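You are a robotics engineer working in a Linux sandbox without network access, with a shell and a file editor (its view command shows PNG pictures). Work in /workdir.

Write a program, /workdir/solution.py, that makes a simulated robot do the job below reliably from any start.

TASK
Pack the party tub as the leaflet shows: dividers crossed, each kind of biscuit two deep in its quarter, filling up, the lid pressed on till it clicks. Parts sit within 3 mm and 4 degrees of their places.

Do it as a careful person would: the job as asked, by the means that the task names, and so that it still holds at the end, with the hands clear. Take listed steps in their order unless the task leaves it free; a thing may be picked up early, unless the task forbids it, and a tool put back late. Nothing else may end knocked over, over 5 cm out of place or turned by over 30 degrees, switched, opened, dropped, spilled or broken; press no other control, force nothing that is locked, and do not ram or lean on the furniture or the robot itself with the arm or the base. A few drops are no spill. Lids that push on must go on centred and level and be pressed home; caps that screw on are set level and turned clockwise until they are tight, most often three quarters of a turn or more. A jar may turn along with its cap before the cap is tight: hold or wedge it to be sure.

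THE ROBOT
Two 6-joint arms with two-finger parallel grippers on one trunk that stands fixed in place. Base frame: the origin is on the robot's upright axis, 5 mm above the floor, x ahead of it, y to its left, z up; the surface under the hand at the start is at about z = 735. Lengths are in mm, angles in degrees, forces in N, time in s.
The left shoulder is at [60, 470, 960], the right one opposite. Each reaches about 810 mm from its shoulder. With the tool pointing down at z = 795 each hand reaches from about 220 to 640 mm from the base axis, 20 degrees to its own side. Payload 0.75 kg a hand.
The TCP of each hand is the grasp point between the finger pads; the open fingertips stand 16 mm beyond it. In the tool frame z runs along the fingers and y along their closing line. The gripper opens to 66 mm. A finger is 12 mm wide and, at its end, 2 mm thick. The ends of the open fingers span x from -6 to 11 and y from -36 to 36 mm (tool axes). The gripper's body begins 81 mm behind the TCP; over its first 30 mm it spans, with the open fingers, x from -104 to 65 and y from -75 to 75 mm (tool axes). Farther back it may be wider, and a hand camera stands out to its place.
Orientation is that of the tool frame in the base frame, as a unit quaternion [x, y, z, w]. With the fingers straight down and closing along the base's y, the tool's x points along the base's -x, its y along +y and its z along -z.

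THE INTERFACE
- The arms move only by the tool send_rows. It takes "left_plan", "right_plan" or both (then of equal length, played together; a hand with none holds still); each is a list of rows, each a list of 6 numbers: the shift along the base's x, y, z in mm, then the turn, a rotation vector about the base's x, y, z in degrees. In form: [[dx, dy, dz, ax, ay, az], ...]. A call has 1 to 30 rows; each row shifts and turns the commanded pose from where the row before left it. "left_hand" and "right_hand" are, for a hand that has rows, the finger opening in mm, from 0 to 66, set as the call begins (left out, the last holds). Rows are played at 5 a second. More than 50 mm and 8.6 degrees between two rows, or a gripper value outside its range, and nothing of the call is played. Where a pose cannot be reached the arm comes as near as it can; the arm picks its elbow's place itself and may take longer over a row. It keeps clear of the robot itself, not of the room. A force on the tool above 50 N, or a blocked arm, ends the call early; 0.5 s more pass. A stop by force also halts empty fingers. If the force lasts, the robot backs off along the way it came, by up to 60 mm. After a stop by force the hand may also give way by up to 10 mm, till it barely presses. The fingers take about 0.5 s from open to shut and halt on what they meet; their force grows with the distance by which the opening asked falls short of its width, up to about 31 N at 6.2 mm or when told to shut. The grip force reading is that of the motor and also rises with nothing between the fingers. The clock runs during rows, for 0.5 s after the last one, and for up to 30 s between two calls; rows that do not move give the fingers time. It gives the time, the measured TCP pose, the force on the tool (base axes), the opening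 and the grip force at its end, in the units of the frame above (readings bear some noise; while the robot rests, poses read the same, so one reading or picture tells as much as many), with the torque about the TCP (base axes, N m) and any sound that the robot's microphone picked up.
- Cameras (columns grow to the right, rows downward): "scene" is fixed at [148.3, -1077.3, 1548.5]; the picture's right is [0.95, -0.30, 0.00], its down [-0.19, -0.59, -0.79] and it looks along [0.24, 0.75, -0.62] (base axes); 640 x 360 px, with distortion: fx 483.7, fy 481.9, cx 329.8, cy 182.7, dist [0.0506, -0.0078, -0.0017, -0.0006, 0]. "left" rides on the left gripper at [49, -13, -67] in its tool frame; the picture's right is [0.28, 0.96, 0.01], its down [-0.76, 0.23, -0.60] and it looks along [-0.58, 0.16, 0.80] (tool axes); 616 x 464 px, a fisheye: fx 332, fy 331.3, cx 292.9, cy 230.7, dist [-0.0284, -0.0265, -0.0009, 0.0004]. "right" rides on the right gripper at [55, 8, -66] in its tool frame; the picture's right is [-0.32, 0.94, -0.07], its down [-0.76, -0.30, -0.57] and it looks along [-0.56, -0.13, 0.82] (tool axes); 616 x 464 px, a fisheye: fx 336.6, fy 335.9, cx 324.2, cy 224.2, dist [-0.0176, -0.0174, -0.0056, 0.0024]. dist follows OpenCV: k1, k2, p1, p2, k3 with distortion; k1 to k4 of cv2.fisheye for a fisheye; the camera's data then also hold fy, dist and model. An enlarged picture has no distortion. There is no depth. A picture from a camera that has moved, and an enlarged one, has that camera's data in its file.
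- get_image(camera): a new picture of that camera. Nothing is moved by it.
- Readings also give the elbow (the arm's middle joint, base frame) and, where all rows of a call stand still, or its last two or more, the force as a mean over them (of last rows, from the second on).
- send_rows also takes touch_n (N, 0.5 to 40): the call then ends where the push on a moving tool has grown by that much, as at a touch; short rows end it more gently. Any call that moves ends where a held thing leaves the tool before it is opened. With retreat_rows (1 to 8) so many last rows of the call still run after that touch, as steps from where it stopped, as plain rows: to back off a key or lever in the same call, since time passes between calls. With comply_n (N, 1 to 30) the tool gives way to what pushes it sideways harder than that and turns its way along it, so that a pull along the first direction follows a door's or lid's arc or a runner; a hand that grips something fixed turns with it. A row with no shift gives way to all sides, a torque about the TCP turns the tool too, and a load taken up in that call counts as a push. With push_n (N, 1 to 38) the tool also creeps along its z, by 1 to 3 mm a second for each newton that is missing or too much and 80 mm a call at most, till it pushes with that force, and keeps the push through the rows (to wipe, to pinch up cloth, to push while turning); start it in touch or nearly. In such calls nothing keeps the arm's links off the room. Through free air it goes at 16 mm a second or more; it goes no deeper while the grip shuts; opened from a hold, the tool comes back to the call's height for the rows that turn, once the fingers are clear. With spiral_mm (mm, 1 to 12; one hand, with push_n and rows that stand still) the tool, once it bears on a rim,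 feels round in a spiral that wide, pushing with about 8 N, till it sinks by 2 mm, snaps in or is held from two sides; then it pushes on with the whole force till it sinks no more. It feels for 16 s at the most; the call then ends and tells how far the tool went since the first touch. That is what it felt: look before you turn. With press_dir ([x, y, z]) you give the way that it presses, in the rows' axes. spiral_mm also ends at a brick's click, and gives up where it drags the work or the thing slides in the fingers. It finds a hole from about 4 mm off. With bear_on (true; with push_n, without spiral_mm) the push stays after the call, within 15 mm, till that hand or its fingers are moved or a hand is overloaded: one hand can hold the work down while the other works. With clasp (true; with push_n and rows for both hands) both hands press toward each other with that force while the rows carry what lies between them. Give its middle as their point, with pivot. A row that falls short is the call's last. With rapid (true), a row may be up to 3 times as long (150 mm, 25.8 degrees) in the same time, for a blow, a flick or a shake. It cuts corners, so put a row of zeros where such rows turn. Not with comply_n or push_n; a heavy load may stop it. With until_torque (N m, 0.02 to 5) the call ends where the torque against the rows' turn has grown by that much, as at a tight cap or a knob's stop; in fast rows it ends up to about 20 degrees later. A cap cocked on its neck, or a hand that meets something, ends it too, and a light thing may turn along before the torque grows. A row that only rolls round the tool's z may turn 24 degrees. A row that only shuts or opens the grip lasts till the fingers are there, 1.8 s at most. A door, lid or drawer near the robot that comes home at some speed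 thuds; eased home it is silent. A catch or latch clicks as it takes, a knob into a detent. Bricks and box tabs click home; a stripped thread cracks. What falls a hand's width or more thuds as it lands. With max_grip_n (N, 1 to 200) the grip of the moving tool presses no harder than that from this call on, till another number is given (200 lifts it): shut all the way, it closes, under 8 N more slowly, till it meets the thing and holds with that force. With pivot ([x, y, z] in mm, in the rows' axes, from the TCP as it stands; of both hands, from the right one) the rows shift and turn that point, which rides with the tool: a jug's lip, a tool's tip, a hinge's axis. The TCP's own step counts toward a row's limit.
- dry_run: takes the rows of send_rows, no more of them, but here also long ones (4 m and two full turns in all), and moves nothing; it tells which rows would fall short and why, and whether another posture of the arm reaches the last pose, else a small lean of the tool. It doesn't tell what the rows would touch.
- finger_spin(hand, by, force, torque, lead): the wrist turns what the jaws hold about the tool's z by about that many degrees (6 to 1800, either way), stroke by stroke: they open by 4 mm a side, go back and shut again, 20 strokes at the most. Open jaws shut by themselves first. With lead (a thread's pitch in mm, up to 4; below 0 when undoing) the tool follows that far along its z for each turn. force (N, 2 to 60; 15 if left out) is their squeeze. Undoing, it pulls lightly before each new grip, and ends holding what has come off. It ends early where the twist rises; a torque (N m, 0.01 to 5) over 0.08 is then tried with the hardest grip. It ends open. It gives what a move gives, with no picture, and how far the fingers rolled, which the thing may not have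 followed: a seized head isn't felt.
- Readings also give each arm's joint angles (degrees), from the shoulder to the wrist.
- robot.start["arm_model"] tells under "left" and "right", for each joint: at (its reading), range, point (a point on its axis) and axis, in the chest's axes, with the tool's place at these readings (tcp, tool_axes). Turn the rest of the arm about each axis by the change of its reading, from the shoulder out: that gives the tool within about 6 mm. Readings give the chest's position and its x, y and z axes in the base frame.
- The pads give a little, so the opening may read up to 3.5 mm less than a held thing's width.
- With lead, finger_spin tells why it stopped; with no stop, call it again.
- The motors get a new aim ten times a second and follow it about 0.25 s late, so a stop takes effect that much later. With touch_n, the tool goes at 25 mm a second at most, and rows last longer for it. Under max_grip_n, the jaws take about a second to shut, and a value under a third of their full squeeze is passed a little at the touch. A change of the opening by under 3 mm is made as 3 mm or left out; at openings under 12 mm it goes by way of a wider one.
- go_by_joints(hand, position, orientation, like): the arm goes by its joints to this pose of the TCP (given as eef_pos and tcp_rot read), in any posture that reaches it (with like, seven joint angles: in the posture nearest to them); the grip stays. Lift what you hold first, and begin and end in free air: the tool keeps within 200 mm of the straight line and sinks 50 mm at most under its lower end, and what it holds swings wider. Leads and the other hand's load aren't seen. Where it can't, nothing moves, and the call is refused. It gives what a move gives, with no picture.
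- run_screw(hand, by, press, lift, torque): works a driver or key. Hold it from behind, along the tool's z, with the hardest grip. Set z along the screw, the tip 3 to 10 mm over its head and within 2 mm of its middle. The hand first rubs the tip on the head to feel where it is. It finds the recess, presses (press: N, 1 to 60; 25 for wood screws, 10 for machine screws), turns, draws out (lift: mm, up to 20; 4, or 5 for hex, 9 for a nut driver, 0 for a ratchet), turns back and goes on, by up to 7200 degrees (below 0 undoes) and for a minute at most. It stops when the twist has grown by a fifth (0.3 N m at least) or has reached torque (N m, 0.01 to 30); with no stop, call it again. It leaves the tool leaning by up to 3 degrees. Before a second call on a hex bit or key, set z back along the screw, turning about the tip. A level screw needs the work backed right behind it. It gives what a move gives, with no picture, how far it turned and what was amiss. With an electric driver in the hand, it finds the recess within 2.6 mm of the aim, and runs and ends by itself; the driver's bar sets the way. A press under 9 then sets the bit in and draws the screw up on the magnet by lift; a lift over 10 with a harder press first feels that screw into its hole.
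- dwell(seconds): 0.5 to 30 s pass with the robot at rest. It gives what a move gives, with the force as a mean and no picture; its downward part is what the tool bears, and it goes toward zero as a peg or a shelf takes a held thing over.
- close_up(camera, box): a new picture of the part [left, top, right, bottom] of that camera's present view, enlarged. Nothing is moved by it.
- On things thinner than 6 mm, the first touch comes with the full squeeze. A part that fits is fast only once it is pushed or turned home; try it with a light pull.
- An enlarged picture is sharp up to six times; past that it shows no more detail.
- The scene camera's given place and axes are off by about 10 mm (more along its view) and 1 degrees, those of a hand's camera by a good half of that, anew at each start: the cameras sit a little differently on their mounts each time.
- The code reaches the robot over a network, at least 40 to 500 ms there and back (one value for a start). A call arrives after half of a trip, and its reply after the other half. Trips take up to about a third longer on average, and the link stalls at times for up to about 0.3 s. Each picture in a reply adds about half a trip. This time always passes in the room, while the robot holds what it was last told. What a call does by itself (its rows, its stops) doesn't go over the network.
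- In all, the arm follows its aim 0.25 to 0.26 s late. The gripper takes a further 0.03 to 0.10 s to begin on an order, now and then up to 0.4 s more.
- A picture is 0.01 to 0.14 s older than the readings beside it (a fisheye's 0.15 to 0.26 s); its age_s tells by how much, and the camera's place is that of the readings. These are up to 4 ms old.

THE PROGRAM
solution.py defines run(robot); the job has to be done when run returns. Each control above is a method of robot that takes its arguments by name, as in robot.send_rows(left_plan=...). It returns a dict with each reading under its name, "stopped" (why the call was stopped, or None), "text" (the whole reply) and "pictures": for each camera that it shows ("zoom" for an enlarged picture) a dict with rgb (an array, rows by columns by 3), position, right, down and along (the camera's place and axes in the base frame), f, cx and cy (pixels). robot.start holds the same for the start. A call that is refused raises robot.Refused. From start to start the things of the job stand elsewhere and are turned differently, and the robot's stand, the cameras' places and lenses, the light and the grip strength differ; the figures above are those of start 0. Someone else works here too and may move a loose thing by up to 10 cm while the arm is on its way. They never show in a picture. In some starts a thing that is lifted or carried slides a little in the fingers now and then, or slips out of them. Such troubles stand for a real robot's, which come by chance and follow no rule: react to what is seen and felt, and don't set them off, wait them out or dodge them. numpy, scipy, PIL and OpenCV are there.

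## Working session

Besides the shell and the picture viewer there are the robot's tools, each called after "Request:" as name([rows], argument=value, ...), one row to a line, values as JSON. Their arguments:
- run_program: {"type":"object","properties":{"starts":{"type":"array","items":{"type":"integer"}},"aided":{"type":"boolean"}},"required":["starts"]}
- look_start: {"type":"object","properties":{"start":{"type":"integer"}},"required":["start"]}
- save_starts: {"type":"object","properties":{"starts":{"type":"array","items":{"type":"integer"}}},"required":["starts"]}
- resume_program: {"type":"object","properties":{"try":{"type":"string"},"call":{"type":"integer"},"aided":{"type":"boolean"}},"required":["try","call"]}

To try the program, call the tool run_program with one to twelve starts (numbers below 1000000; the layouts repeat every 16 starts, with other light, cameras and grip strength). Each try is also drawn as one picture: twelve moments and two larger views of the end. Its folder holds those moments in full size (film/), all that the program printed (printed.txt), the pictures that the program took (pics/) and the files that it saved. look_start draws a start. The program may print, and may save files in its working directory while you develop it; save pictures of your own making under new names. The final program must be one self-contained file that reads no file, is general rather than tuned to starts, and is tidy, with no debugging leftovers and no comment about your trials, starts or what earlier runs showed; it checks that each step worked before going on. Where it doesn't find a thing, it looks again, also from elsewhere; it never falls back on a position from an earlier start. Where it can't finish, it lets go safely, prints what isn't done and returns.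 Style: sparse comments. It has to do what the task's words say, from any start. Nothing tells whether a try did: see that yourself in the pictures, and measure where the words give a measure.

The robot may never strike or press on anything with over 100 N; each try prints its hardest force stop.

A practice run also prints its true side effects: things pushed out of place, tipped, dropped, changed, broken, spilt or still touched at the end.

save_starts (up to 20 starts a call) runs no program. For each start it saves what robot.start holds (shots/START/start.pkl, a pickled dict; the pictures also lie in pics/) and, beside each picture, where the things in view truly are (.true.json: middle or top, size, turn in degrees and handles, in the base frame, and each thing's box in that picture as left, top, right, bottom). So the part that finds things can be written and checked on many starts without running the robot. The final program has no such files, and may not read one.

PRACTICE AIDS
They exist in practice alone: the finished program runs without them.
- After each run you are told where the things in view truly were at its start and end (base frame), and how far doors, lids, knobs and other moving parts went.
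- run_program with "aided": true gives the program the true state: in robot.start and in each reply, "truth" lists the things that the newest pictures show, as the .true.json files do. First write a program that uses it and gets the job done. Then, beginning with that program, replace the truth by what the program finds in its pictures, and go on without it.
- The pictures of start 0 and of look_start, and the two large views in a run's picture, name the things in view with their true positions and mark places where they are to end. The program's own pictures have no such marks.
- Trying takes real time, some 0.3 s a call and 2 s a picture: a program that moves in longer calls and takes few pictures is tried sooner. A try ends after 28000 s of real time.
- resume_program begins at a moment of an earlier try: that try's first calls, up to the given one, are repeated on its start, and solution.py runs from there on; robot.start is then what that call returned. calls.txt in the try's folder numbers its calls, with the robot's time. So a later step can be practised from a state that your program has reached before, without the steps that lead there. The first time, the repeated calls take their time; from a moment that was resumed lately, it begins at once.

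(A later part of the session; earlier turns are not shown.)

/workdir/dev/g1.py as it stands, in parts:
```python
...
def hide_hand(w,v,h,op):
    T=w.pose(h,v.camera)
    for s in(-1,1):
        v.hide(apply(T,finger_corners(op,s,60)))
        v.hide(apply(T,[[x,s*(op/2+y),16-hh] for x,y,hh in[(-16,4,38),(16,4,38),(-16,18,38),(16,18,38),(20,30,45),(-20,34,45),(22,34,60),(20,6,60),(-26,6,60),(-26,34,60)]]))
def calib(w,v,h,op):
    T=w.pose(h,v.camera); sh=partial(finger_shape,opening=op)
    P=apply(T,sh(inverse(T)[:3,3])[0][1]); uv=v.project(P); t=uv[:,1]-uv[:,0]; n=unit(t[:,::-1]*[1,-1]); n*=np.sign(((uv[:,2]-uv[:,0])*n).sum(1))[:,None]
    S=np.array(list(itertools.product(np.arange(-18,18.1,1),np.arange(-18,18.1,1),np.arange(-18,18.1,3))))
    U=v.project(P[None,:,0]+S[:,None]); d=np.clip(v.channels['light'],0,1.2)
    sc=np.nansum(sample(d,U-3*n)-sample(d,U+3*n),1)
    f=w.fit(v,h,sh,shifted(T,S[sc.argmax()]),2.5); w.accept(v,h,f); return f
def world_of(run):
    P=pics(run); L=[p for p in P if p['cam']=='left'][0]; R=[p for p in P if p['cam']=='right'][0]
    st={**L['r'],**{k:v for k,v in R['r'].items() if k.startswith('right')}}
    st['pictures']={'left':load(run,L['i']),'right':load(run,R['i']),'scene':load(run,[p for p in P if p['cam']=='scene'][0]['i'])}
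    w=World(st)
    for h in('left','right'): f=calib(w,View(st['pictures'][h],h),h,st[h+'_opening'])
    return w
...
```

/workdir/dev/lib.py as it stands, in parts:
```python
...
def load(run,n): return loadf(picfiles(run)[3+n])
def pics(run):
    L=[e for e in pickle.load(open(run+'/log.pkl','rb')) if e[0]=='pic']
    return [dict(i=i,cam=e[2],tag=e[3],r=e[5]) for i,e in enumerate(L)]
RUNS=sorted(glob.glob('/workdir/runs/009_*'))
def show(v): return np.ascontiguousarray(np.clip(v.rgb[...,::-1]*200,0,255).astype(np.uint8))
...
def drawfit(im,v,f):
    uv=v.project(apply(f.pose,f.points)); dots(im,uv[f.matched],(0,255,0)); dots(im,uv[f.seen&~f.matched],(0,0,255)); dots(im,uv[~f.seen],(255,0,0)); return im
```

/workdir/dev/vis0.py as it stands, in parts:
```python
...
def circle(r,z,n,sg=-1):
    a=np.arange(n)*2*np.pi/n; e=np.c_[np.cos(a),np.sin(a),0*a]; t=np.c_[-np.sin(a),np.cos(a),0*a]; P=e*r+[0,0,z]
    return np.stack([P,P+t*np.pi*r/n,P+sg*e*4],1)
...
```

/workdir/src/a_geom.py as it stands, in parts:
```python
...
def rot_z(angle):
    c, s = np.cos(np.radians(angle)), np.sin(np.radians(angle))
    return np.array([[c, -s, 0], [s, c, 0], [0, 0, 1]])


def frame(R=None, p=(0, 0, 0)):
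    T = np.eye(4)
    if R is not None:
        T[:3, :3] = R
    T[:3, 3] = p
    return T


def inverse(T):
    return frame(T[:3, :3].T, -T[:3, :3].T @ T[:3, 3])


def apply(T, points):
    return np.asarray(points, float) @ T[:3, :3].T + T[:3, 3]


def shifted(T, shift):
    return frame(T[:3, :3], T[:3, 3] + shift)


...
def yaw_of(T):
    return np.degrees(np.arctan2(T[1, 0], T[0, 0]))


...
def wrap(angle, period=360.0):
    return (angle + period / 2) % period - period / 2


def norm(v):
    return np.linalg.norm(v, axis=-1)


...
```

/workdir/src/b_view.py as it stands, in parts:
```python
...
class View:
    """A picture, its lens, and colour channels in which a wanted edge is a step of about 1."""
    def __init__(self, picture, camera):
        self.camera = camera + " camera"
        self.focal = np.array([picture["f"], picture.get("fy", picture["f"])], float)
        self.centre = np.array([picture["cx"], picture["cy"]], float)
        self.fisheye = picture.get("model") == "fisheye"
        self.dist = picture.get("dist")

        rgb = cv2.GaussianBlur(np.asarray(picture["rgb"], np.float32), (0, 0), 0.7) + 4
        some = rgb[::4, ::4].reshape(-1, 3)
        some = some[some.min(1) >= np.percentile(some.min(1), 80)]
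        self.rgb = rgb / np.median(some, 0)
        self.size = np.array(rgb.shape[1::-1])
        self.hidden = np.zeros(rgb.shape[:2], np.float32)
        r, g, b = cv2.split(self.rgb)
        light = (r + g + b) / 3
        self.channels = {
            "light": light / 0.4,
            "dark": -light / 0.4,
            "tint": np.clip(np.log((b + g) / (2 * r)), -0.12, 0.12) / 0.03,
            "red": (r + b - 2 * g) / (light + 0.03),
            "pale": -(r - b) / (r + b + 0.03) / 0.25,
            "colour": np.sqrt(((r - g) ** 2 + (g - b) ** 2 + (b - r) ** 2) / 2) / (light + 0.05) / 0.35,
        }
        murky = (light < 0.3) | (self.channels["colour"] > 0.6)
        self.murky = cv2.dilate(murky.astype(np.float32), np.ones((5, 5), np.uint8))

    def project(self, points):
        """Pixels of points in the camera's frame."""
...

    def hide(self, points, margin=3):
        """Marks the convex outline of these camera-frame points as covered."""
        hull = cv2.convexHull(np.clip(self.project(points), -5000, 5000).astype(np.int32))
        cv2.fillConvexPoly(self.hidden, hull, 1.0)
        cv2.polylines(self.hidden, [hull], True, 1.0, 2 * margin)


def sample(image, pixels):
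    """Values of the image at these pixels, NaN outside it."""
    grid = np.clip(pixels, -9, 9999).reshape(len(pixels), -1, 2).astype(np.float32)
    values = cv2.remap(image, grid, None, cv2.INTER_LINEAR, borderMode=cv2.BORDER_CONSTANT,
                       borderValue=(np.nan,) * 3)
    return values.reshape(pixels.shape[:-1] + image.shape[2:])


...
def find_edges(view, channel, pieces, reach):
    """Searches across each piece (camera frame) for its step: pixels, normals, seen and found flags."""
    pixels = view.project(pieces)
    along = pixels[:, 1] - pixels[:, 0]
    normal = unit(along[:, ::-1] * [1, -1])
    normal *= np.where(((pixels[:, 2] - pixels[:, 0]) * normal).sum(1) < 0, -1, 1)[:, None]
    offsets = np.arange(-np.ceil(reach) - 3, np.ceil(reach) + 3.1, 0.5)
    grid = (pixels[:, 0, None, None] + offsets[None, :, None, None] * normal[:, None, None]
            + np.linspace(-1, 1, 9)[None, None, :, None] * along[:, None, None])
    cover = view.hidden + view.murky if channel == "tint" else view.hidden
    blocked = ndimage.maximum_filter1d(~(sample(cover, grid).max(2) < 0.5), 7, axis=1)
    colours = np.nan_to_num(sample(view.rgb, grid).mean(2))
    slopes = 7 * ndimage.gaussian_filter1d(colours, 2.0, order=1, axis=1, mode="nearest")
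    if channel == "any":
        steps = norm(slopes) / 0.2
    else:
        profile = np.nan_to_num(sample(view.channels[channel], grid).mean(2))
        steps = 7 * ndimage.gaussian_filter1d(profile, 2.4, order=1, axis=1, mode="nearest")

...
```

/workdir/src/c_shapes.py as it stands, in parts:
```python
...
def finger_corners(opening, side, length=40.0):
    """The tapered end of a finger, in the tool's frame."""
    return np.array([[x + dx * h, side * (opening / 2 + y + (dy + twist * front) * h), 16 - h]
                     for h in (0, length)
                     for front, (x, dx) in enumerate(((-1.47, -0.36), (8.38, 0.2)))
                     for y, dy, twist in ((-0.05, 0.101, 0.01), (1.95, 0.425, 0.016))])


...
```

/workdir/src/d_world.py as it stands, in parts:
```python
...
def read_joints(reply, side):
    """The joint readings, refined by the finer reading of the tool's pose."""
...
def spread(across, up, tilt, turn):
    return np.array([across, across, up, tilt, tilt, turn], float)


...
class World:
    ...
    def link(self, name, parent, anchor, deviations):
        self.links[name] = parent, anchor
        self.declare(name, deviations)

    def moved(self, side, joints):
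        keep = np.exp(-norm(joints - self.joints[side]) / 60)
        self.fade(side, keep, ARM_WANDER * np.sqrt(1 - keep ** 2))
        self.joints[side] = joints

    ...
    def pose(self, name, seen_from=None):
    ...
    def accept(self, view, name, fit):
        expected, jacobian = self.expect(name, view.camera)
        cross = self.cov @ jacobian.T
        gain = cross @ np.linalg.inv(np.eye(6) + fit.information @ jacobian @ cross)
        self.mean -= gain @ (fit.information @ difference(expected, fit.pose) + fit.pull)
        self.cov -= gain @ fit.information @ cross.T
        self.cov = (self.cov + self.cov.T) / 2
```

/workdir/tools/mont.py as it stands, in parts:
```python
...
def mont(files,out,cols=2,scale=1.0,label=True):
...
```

View /workdir/view/a.png

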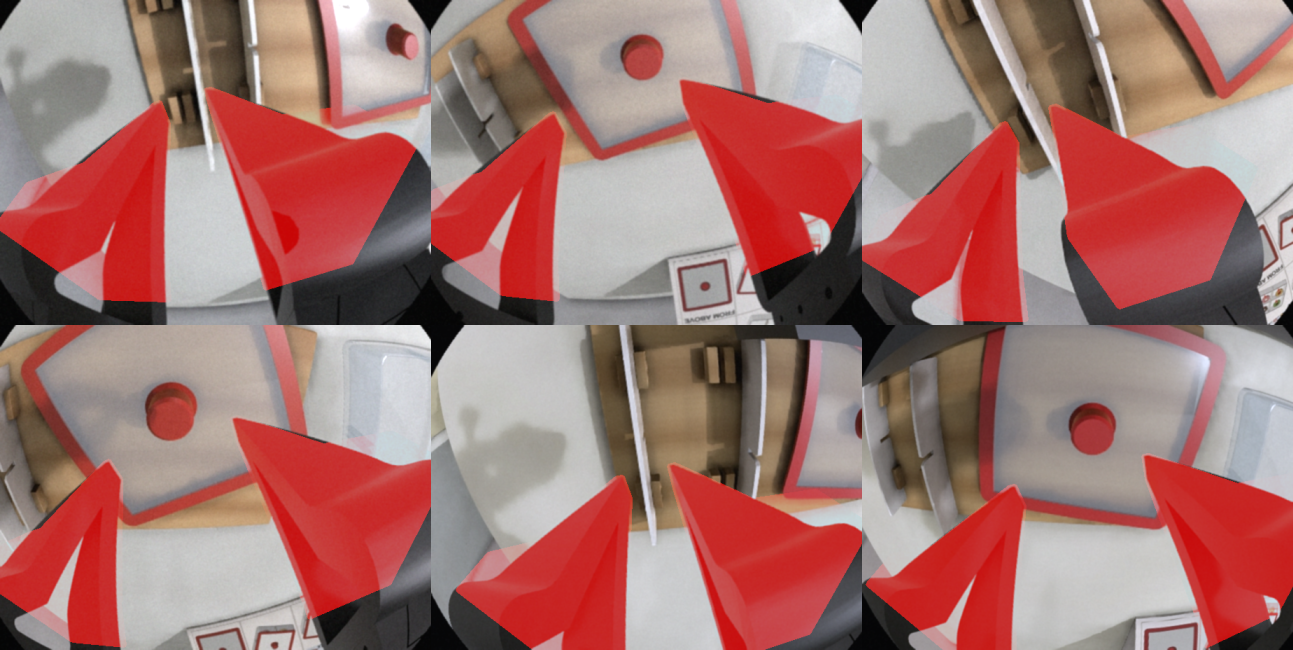

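```bash
cd /workdir && cat > src/e_search.py <<'E'
# ---------------------------------------------------------------- searching a picture

TABLE_AREA = np.array([[100.0, -920.0], [800.0, 540.0]])


def around(points, turns):
    return np.concatenate([np.asarray(points, float) @ rot_z(360 * i / turns).T for i in range(turns)])


class Pattern:
    """Probes of three points each: one on the thing, where the channel is high, and two beside it."""

    def __init__(self, channel, probes, step, yaws, scales=(1.0,)):
        self.channel, self.probes, self.step, self.yaws, self.scales = channel, probes, step, yaws, scales

    def search(self, view, camera, base, scale, centre, radius, count):
        """The best upright poses at height base near the centre, as (score, pose)."""
        low = np.maximum(centre[:2] - radius, TABLE_AREA[0])
        size = np.ceil((np.minimum(centre[:2] + radius, TABLE_AREA[1]) - low) / self.step).astype(int)
        if size.min() < 1:
            return []
        rim = int(1.1 * scale * norm(self.probes[..., :2]).max() / self.step) + 2
        ground = low + (np.moveaxis(np.indices(size + 2 * rim), 0, -1) - rim) * self.step
        image = np.where(view.cover(self.channel) > 0, np.nan, cv2.blur(view.channels[self.channel], (3, 3)))
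        levels = {}
        for z in np.unique(self.probes[..., 2]):
            points = np.dstack([ground, np.full(ground.shape[:2], base + z * scale)])
            levels[z] = sample(image, view.project(apply(inverse(camera), points)))
        best, best_yaw = np.zeros(size, np.float32), np.zeros(size)
        for yaw, gain in itertools.product(self.yaws, self.scales):
            cells = np.round(self.probes @ rot_z(yaw).T * scale * gain / self.step).astype(int) + rim
            score = np.zeros(size, np.float32)
            for probe, cell in zip(self.probes, cells):
                on, one, other = (levels[z][i:i + size[0], j:j + size[1]] for z, (i, j, _) in zip(probe[:, 2], cell))
                vote = np.clip(on - np.maximum(one, other), -0.3, 0.5)
                score += cv2.patchNaNs(vote, 0)
            score *= 2 / len(self.probes)
            best_yaw[score > best] = yaw
            best = np.maximum(best, score)
        smooth = cv2.GaussianBlur(best, (0, 0), 0.8)
        found = []
        while len(found) < count and smooth.max() > 0.1:
            i, j = np.unravel_index(smooth.argmax(), smooth.shape)
            found.append((best[i, j], frame(rot_z(best_yaw[i, j]), [*(low + self.step * np.array([i, j])), base])))
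            cv2.circle(smooth, (int(j), int(i)), int(20 / self.step), 0, -1)
        return found


TUB_PATTERN = Pattern("tint", around([[[77.5, y, 23], [87, y, 70], [68, y, -23]] for y in np.linspace(-60, 60, 9)], 4),
                      3.0, range(0, 90, 5), (0.94, 1.0, 1.06))
LID_PATTERN = Pattern("red", around([[[75, y, 10], [90, y, 10], [60, y, 10]] for y in np.linspace(-55, 55, 6)], 4),
                      3.0, range(0, 90, 5), (0.94, 1.0, 1.06))
DIVIDER_PATTERN = Pattern("pale", around([[[x, 0, 17], [x, 14, 17], [x, -14, 17]] for x in np.linspace(6, 70, 9)], 2),
                          1.5, range(0, 180, 3))
BISCUIT_PATTERN = Pattern("colour", around([[[r, 0, 8], [28, 0, 5], [28, 0, 5]] for r in (12, 17)], 12), 2.0, [0])
E
python3 - <<'E'
s=open('/workdir/src/b_view.py').read()
s=s.replace('''    def hide(self''','''    def cover(self, channel):
        return self.hidden + self.murky if channel == "tint" else self.hidden

    def hide(self''')
s=s.replace('''    cover = view.hidden + view.murky if channel == "tint" else view.hidden
''','').replace("sample(cover, grid)","sample(view.cover(channel), grid)")
open('/workdir/src/b_view.py','w').write(s)
s=open('/workdir/dev/g1.py').read()
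s=s.replace("v.hide(apply(T,finger_corners(op,s,60)))","v.hide(apply(T,np.concatenate([finger_corners(op,s,l) for l in(15,30,45,60)])))")
s=s.replace("def calib(","""    black=(v.channels['light']<.5)&(v.channels['colour']<.45)
    v.hidden+=cv2.dilate(cv2.erode(black.astype(np.float32),np.ones((7,7),np.uint8)),np.ones((11,11),np.uint8))
def calib(""")
open('/workdir/dev/g1.py','w').write(s)
E
cat > dev/g2.py <<'E'
from g1 import *
PAT={'party tub':(TUB_PATTERN,0),'tub lid':(LID_PATTERN,8),'tub divider':(DIVIDER_PATTERN,8),'biscuit':(BISCUIT_PATTERN,4)}
for run in RUNS:
    w=world_of(run); tr=pickle.load(open(run+'/truth.pkl','rb')); print(run[-7:])
    out={k:'' for k in PAT}; tm={}
    for p in pics(run):
        if p['tag']!='survey': continue
        h=p['cam']; w.moved(h,read_joints(p['r'],h)); v=View(load(run,p['i']),h); hide_hand(w,v,h,66); C=w.pose(v.camera)
        for k,(pat,z) in PAT.items():
            t=time.time(); F=pat.search(v,C,738+z,1,C[:3,3],220 if 'div' in k else 380,11 if k=='biscuit' else 5); tm[k]=round(time.time()-t,2)
            TT=np.array([t['centre'] for t in tr if t['name'].endswith(k)])
            d=[norm(TT[:,:2]-T[:2,3]).min() for s,T in F]; lim=30 if k=='biscuit' else 45
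            good=[s for (s,T),x in zip(F,d) if x<lim]; bad=[s for (s,T),x in zip(F,d) if x>=lim]
            out[k]+=f" | {len(good)} {max(good+[0]):.2f}/{max(bad+[0]):.2f}"
    for k in out: print('  ',k[-7:],out[k])
print(tm)
E
python3 dev/g2.py
```

```text
start16
   rty tub  | 3 0.25/0.26 | 2 0.39/0.16 | 3 0.23/0.21 | 1 0.21/0.22 | 0 0.00/0.19 | 2 0.23/0.23
   tub lid  | 0 0.00/0.17 | 2 0.92/0.39 | 4 0.83/0.32 | 4 0.36/0.22 | 1 0.19/0.55 | 3 0.38/0.28
   divider  | 0 0.00/0.45 | 0 0.00/0.27 | 4 1.00/0.71 | 5 1.00/0.00 | 5 0.65/0.00 | 0 0.00/0.25
   biscuit  | 7 1.00/1.00 | 2 1.00/1.00 | 0 0.00/1.00 | 0 0.00/0.90 | 0 0.00/0.89 | 7 1.00/1.00
start17
   rty tub  | 0 0.00/0.21 | 3 0.22/0.21 | 4 0.49/0.36 | 2 0.25/0.19 | 2 0.33/0.23 | 0 0.00/0.14
   tub lid  | 0 0.00/0.00 | 0 0.00/0.24 | 3 0.71/0.36 | 5 0.92/0.00 | 3 0.66/0.33 | 0 0.00/0.00
   divider  | 0 0.00/0.16 | 0 0.00/0.23 | 0 0.00/0.19 | 0 0.00/0.34 | 5 1.00/0.00 | 0 0.00/0.18
   biscuit  | 4 1.00/1.00 | 10 1.00/0.38 | 6 1.00/0.96 | 3 1.00/1.00 | 0 0.00/1.00 | 7 1.00/1.00
start18
   rty tub  | 0 0.00/0.18 | 3 0.52/0.26 | 4 0.85/0.23 | 2 0.16/0.20 | 0 0.00/0.31 | 4 0.25/0.21
   tub lid  | 0 0.00/0.13 | 0 0.00/0.97 | 2 0.97/0.41 | 3 0.79/0.35 | 2 0.78/0.34 | 0 0.00/0.14
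   divider  | 0 0.00/0.25 | 0 0.00/0.35 | 0 0.00/0.26 | 3 1.00/0.88 | 5 1.00/0.00 | 0 0.00/0.43
   biscuit  | 5 1.00/1.00 | 7 1.00/1.00 | 2 1.00/1.00 | 0 0.00/1.00 | 0 0.00/0.96 | 5 1.00/0.98
start19
   rty tub  | 0 0.00/0.14 | 5 0.55/0.00 | 3 0.31/0.19 | 3 0.19/0.20 | 0 0.00/0.24 | 0 0.00/0.20
   tub lid  | 0 0.00/0.00 | 2 0.46/0.25 | 4 1.00/0.41 | 3 0.38/0.24 | 2 0.18/0.18 | 0 0.00/0.13
   divider  | 0 0.00/0.40 | 0 0.00/0.20 | 0 0.00/0.19 | 0 0.00/0.22 | 0 0.00/0.12 | 0 0.00/0.21
   biscuit  | 6 1.00/0.98 | 7 1.00/0.72 | 3 1.00/0.96 | 0 0.00/0.68 | 0 0.00/0.65 | 7 1.00/0.97
start20
   rty tub  | 3 0.30/0.28 | 4 0.58/0.33 | 1 0.16/0.21 | 0 0.00/0.25 | 0 0.00/0.25 | 0 0.00/0.25
   tub lid  | 0 0.00/0.17 | 3 0.71/0.38 | 5 0.98/0.00 | 1 0.43/0.23 | 2 0.25/0.42 | 3 0.50/0.30
   divider  | 0 0.00/0.30 | 0 0.00/0.26 | 4 0.72/0.55 | 5 1.00/0.00 | 3 0.36/0.35 | 0 0.00/0.40
   biscuit  | 6 1.00/1.00 | 2 1.00/1.00 | 0 0.00/1.00 | 0 0.00/0.76 | 0 0.00/0.82 | 6 1.00/0.88
start23
   rty tub  | 0 0.00/0.17 | 3 0.45/0.27 | 3 0.44/0.21 | 3 0.51/0.34 | 0 0.00/0.35 | 4 0.24/0.23
   tub lid  | 0 0.00/0.00 | 0 0.00/0.29 | 3 1.00/0.40 | 4 1.00/0.41 | 3 0.93/0.40 | 0 0.00/0.12
   divider  | 0 0.00/0.39 | 0 0.00/0.25 | 0 0.00/0.25 | 5 0.74/0.00 | 5 1.00/0.00 | 0 0.00/0.53
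   biscuit  | 6 1.00/0.99 | 7 1.00/1.00 | 3 1.00/1.00 | 0 0.00/0.96 | 0 0.00/0.98 | 6 1.00/1.00
start24
   rty tub  | 0 0.00/0.32 | 1 0.27/0.19 | 2 0.18/0.19 | 3 0.21/0.18 | 0 0.00/0.17 | 0 0.00/0.18
   tub lid  | 0 0.00/0.00 | 4 0.29/0.21 | 4 0.67/0.27 | 4 0.75/0.35 | 3 0.21/0.14 | 0 0.00/0.12
   divider  | 0 0.00/0.25 | 0 0.00/0.33 | 0 0.00/0.22 | 4 1.00/0.62 | 4 1.00/0.64 | 0 0.00/0.36
   biscuit  | 3 0.99/0.94 | 8 1.00/0.61 | 3 1.00/0.99 | 0 0.00/1.00 | 0 0.00/0.79 | 6 1.00/1.00
start26
   rty tub  | 0 0.00/0.16 | 4 0.35/0.24 | 4 0.45/0.20 | 1 0.19/0.24 | 0 0.00/0.24 | 3 0.22/0.23
   tub lid  | 0 0.00/0.00 | 1 0.50/0.31 | 4 0.79/0.32 | 3 0.77/0.36 | 3 0.38/0.23 | 0 0.00/0.17
   divider  | 0 0.00/0.37 | 0 0.00/0.23 | 0 0.00/0.31 | 5 1.00/0.00 | 4 0.89/0.68 | 0 0.00/0.42
   biscuit  | 7 1.00/1.00 | 7 1.00/1.00 | 3 1.00/0.95 | 0 0.00/1.00 | 0 0.00/0.73 | 8 1.00/0.93
start27
   rty tub  | 0 0.00/0.16 | 4 0.33/0.22 | 4 0.48/0.26 | 3 0.37/0.20 | 3 0.29/0.31 | 4 0.26/0.22
   tub lid  | 0 0.00/0.00 | 1 0.96/0.36 | 2 0.83/0.53 | 4 0.92/0.34 | 2 0.60/0.28 | 0 0.00/0.15
   divider  | 0 0.00/0.19 | 0 0.00/0.24 | 0 0.00/0.24 | 4 1.00/0.69 | 5 1.00/0.00 | 0 0.00/0.28
   biscuit  | 6 1.00/0.92 | 5 1.00/0.93 | 4 1.00/0.94 | 0 0.00/0.99 | 0 0.00/0.97 | 6 1.00/0.97
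start29
   rty tub  | 0 0.00/0.19 | 1 0.23/0.24 | 0 0.00/0.18 | 0 0.00/0.29 | 0 0.00/0.28 | 2 0.17/0.16
   tub lid  | 0 0.00/0.00 | 2 0.14/0.17 | 5 0.65/0.00 | 3 0.62/0.30 | 0 0.00/0.00 | 0 0.00/0.00
   divider  | 0 0.00/0.00 | 0 0.00/0.22 | 0 0.00/0.27 | 5 1.00/0.00 | 5 0.42/0.00 | 0 0.00/0.32
   biscuit  | 1 0.50/0.90 | 2 0.99/0.65 | 0 0.00/0.88 | 0 0.00/0.85 | 0 0.00/0.75 | 8 1.00/1.00
{'party tub': 0.11, 'tub lid': 0.07, 'tub divider': 0.09, 'biscuit': 0.01}
```

```bash
cd /workdir && cat > dev/v1.py <<'E'
from g1 import *
A=[];B=[]
for run,i in((RUNS[0],1),(RUNS[6],1),(RUNS[9],1),(RUNS[7],2)):
    p=pics(run)[i]; w=world_of(run)
    v=View(load(run,p['i']),'right'); hide_hand(w,v,'right',66); A.append(show(v)); t=cv2.blur(v.channels['tint'],(3,3)); im=cv2.cvtColor(np.clip(t*60+80,0,255).astype(np.uint8),cv2.COLOR_GRAY2BGR); im[v.cover('tint')>0]=(0,0,90); B.append(im)
mont([a[:350] for a in A[:2]+B[:2]+A[2:]+B[2:]],'view/a.png',2,.9)
E
python3 dev/v1.py
```

```text
(no output)
```

View /workdir/view/a.png

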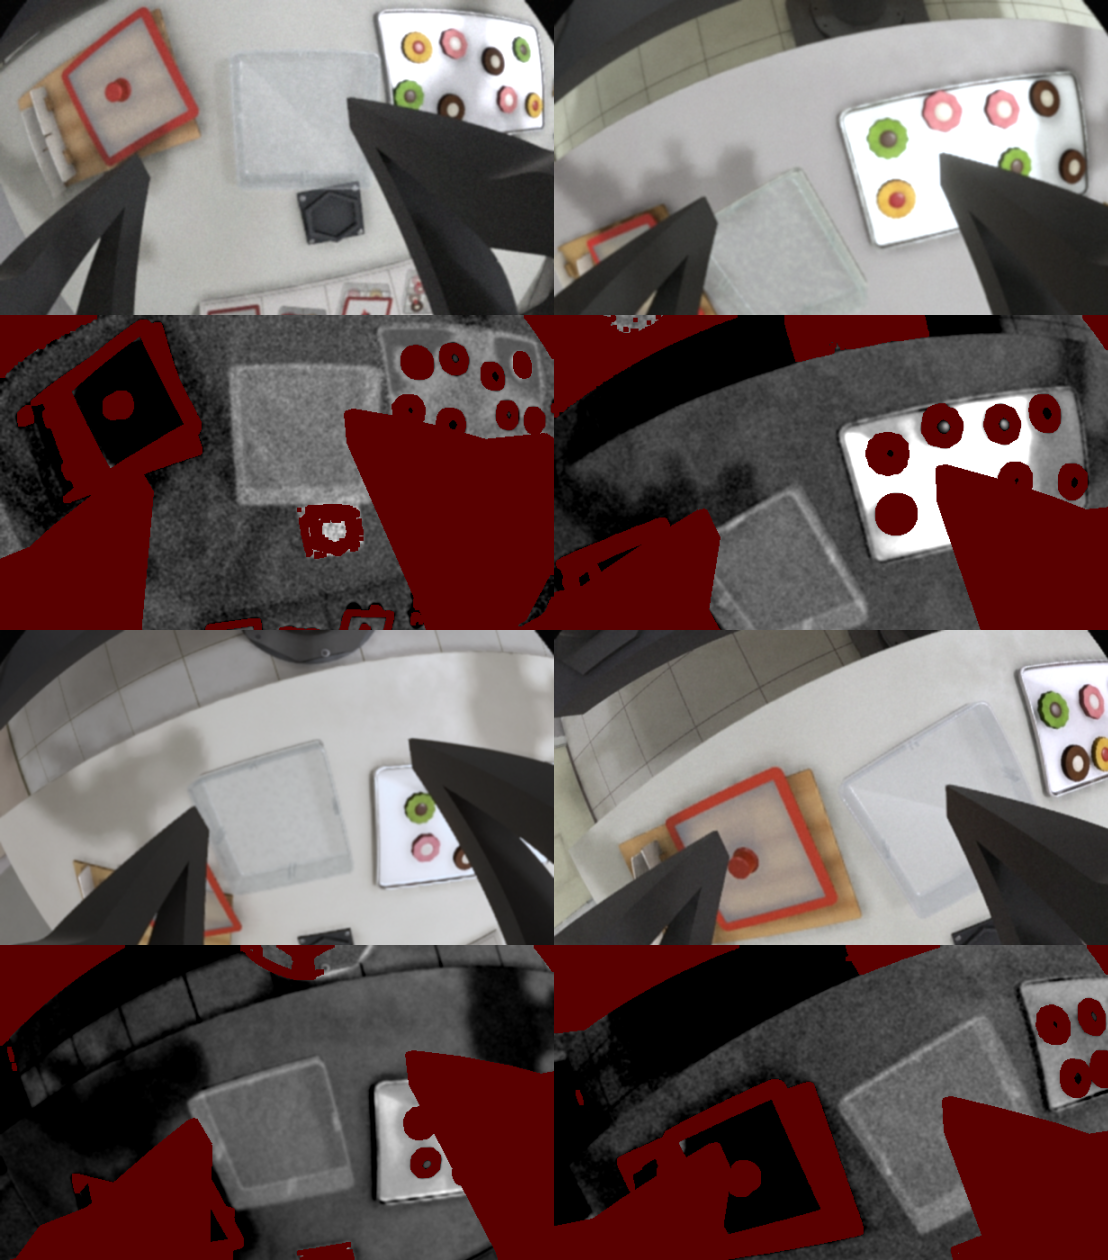

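```bash
cd /workdir && cat > dev/v1.py <<'E'
from g1 import *
for run in RUNS[:7:2]:
    o=''
    for p in pics(run):
        if p['cam']!='right' or p['tag'] not in('survey','divxz','div0','tubz','leaf'): continue
        a=load(run,p['i'])['rgb'][::3,::3].reshape(-1,3).astype(float); a=a[(a.min(1)>np.percentile(a.min(1),55))&(a.max(1)<250)]
        m=np.median(a,0); o+=f" {m[1]:.0f},{np.median(a[:,0]/a[:,1]):.3f},{np.median(a[:,2]/a[:,1]):.3f}"
    print(o)
E
python3 dev/v1.py
```

```text
 158,1.000,0.988 139,1.006,0.979 136,1.000,0.977 128,1.000,0.978 145,0.961,0.866 123,1.008,0.972 177,0.948,0.898 153,1.006,0.988
 146,1.014,0.866 158,1.013,0.874 145,1.021,0.857 135,1.022,0.848 138,1.014,0.866 148,1.030,0.846 160,0.988,0.904 153,1.024,0.866
 156,0.988,0.861 150,0.993,0.850 146,0.993,0.844 145,1.000,0.845 141,1.057,0.833 141,1.000,0.840 157,1.034,0.882 152,0.987,0.860
 159,1.099,0.927 163,1.101,0.926 160,1.106,0.923 153,1.109,0.922 139,1.059,0.904 147,1.118,0.914 162,1.031,0.914 164,1.103,0.918
```

```bash
cd /workdir && python3 - <<'E'
s=open('/workdir/src/b_view.py').read()
s=s.replace('''        some = some[some.min(1) >= np.percentile(some.min(1), 80)]
''','''        paleness = some.min(1) * (some.max(1) < 245)
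        some = some[paleness >= np.percentile(paleness, 72)]
''')
open('/workdir/src/b_view.py','w').write(s)
s=open('/workdir/src/e_search.py').read()
s=s.replace("[[[77.5, y, 23], [87, y, 70], [68, y, -23]] for y","[[[73, y, 23], [89, y, 47], [84, y, 0]] for y")
s=s.replace("on - np.maximum(one, other)","on - beside(one, other)")
s=s.replace("        best, best_yaw =","""        # one of the two points beside a clear wall may be seen through it
        beside = np.minimum if self.channel == "tint" else np.maximum
        best, best_yaw =""")
open('/workdir/src/e_search.py','w').write(s)
E
cat > dev/g3.py <<'E'
from g1 import *
def things(tr):
    D={}
    for i,t in enumerate(tr):
        n=t['name']
        if n=='party tub': D['tub']=(t,tub_shape,TUB_PATTERN,0)
        elif n=='tub lid': D['lid']=(t,lid_shape,LID_PATTERN,8)
        elif n=='tub divider': D['divU' if t['tilt']<90 else 'divD']=(t,partial(divider_shape,slot_up=t['tilt']<90),DIVIDER_PATTERN,8)
        elif n.endswith('biscuit'): D[n[:3]+str(i)]=(t,biscuit_shape,BISCUIT_PATTERN,3.6)
    return dict(sorted(D.items(),key=lambda kv:kv[0] not in('lid',)))
ims=[]; verbose=len(sys.argv)>1
for run in ([RUNS[int(a)] for a in sys.argv[1].split(',')] if verbose else RUNS):
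    w=world_of(run); tr=pickle.load(open(run+'/truth.pkl','rb')); D=things(tr)
    for p in pics(run):
        h=p['cam']
        if p['tag'] in('leaf','scene'): continue
        w.moved(h,read_joints(p['r'],h)); v=View(load(run,p['i']),h); op=p['r'][h+'_opening']
        o=''
        if op>10:
            f=w.fit(v,h,partial(finger_shape,opening=op)); w.accept(v,h,f); o+=f' F {f.share:.2f} {f.surprise:.1f}'
        hide_hand(w,v,h,op); im=show(v)
        for n,(t,shape,pat,z) in D.items():
            C=w.pose(v.camera)
            if n not in w.links:
                F=pat.search(v,C,w.pose('table')[2,3]+z,w.scale,np.array(t['centre']),18 if 'div' in n else 35,1)
                if not F or F[0][0]<(.5 if n=='tub' else .9): continue
                T=F[0][1]
                if 'div' in n: T=shifted(T,T[:3,0]*((np.array(t['centre'])+w.pose('lid')[:3,3]-D['lid'][0]['centre']-T[:3,3])@T[:3,0]))
                w.link(n,'table',frame(T[:3,:3],[*T[:2,3],z]),spread(30,.05 if n=='tub' else .5,.1 if n=='tub' else .4,10)); f=w.fit(v,n,shape,reach=5 if 'div' in n else 8)
                if f.share<.6: del w.links[n]; o+=f' !{n} {f.share:.2f}'; drawfit(im,v,f); continue
                o+=f' NEW{F[0][0]:.2f}'
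            else:
                f=w.fit(v,n,shape)
                if f.seen.sum()<15: continue
            ok=f.share>.55 and f.surprise<5
            o+=f" {n if ok else '!'+n} {f.count}:{f.share:.2f} {f.surprise:.1f}"; drawfit(im,v,f)
            if ok: w.accept(v,n,f)
        if verbose:
            print(p['i'],p['tag'],o)
            if len(sys.argv)>2 and str(p['i']) in sys.argv[2].split(','): ims.append(im)
    E={n:np.r_[w.pose(n)[:2,3]-t['centre'][:2],w.pose(n)[2,3]-t['foot_top_z'][0],wrap(yaw_of(w.pose(n))-t['yaw'],90)*(not n[-1].isdigit())] for n,(t,*_) in D.items() if n in w.links}
    print(run[-7:],f"k {w.scale:.3f} {D['tub'][0]['size'][0]/160:.3f}",w['right joints'].round(1),len(E)); print('    ',' '.join(f"{n} {e.round(1).tolist()}" for n,e in list(E.items())[:5]))
if ims: mont(ims,'view/a.png',3,.8)
E
time python3 dev/g3.py 0 1,2,3,12,14,18
```

```text
0 survey  F 0.97 0.2 NEW1.00 pan3 42:1.00 1.5 NEW1.00 pan4 42:1.00 0.9 NEW1.00 cho5 42:1.00 1.0 NEW1.00 cho6 42:1.00 0.7 NEW1.00 str7 39:0.93 0.8 NEW0.92 str8 39:1.00 0.7 NEW1.00 but9 42:1.00 0.1 NEW1.00 but10 42:1.00 0.8
1 survey  F 0.97 1.3 NEW0.92 lid 66:1.00 1.6 NEW0.70 tub 50:0.93 0.7 !pan3 9:0.21 1.2 !pan4 6:0.14 0.2 !cho5 12:0.29 0.4 !cho6 10:0.24 0.4 !str7 6:0.14 0.6 !str8 11:0.26 0.7 !but9 8:0.19 0.2 !but10 5:0.12 0.5
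2 survey  F 1.00 0.8 !lid 33:0.53 1.1 !tub 11:0.34 2.0 !divU 0.56 !pan3 7:0.17 0.3 !cho5 7:0.17 0.4 !str7 9:0.21 0.7 !but10 8:0.19 0.4
3 survey  F 1.00 0.6 !lid 9:0.24 0.6 !tub 14:0.39 1.5 NEW1.00 divU 26:0.72 0.7 !divD 0.58
4 survey  F 0.97 0.4 !lid 11:0.26 1.4 divU 26:0.55 1.7
6 survey  F 0.95 0.3 lid 22:1.00 1.6 tub 24:0.89 3.3 !pan3 10:0.24 0.6 !pan4 9:0.21 0.2 !cho5 5:0.12 0.7 !cho6 7:0.17 0.6 !str7 8:0.19 0.5 !str8 10:0.24 0.3 !but9 5:0.23 0.7 !but10 11:0.28 0.6
7 bisc  F 0.92 0.2 cho6 42:1.00 1.2 str7 32:0.94 1.1 str8 26:1.00 2.0 but9 42:1.00 0.6
8 biscz  F 0.91 1.4 pan4 23:0.92 1.0 cho6 18:1.00 1.3 str8 27:1.00 0.8 but9 42:1.00 0.6
9 bisc  F 0.97 0.5 !lid 6:0.38 1.4 tub 36:0.77 2.9 !divU 8:0.42 2.2 pan3 42:1.00 3.6 cho5 42:1.00 2.4 cho6 42:1.00 2.8 str7 22:0.96 0.9 str8 41:1.00 0.3 but9 34:1.00 1.3 but10 21:1.00 0.6
10 biscz  F 0.97 1.1 !lid 3:0.18 2.2 tub 31:0.61 1.9 !divU 8:0.35 3.2 pan3 42:1.00 1.7 cho5 42:1.00 1.6 cho6 42:1.00 0.6 str7 22:0.92 0.8 str8 38:0.90 0.8 but10 25:1.00 1.4
11 divx  F 0.89 0.5 NEW0.95 divD 40:0.80 0.5
12 divxz  F 0.97 1.1 divU 28:0.74 1.9 divD 45:0.90 3.8
13 div0  F 0.97 0.8 lid 22:1.00 2.4 divU 22:0.73 1.1 divD 41:0.91 1.6
14 div0z  F 0.97 1.3 divU 23:0.64 1.7 divD 44:0.88 1.0
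15 div1  F 0.76 0.7 lid 18:0.90 1.7 divU 16:0.73 0.6 divD 16:0.57 1.9
16 div1z  F 0.82 1.3 divU 22:0.71 1.2 divD 25:0.69 1.5
17 lid  F 1.00 0.7 lid 43:1.00 1.3 divU 29:0.78 1.5 divD 21:0.70 0.6
18 lidz  F 1.00 1.0 lid 53:0.93 2.0
19 tub  tub 18:0.90 1.3
20 tubz  tub 34:1.00 1.6
start16 k 0.955 0.956 [-0.90 -0.40  0.20 -2.50  2.60 -3.70 -6.70  0.20  5.90] 12
     lid [-10.6, -9.3, 8.2, -1.8] tub [-3.2, -12.5, 7.2, -1.6] divU [-16.0, -9.3, 7.7, -1.9] divD [-16.5, -10.8, 7.3, -1.9] pan3 [-1.8, -3.6, 10.0, -0.0]
real	0m6.094s
user	0m6.194s
sys	0m0.108s
```

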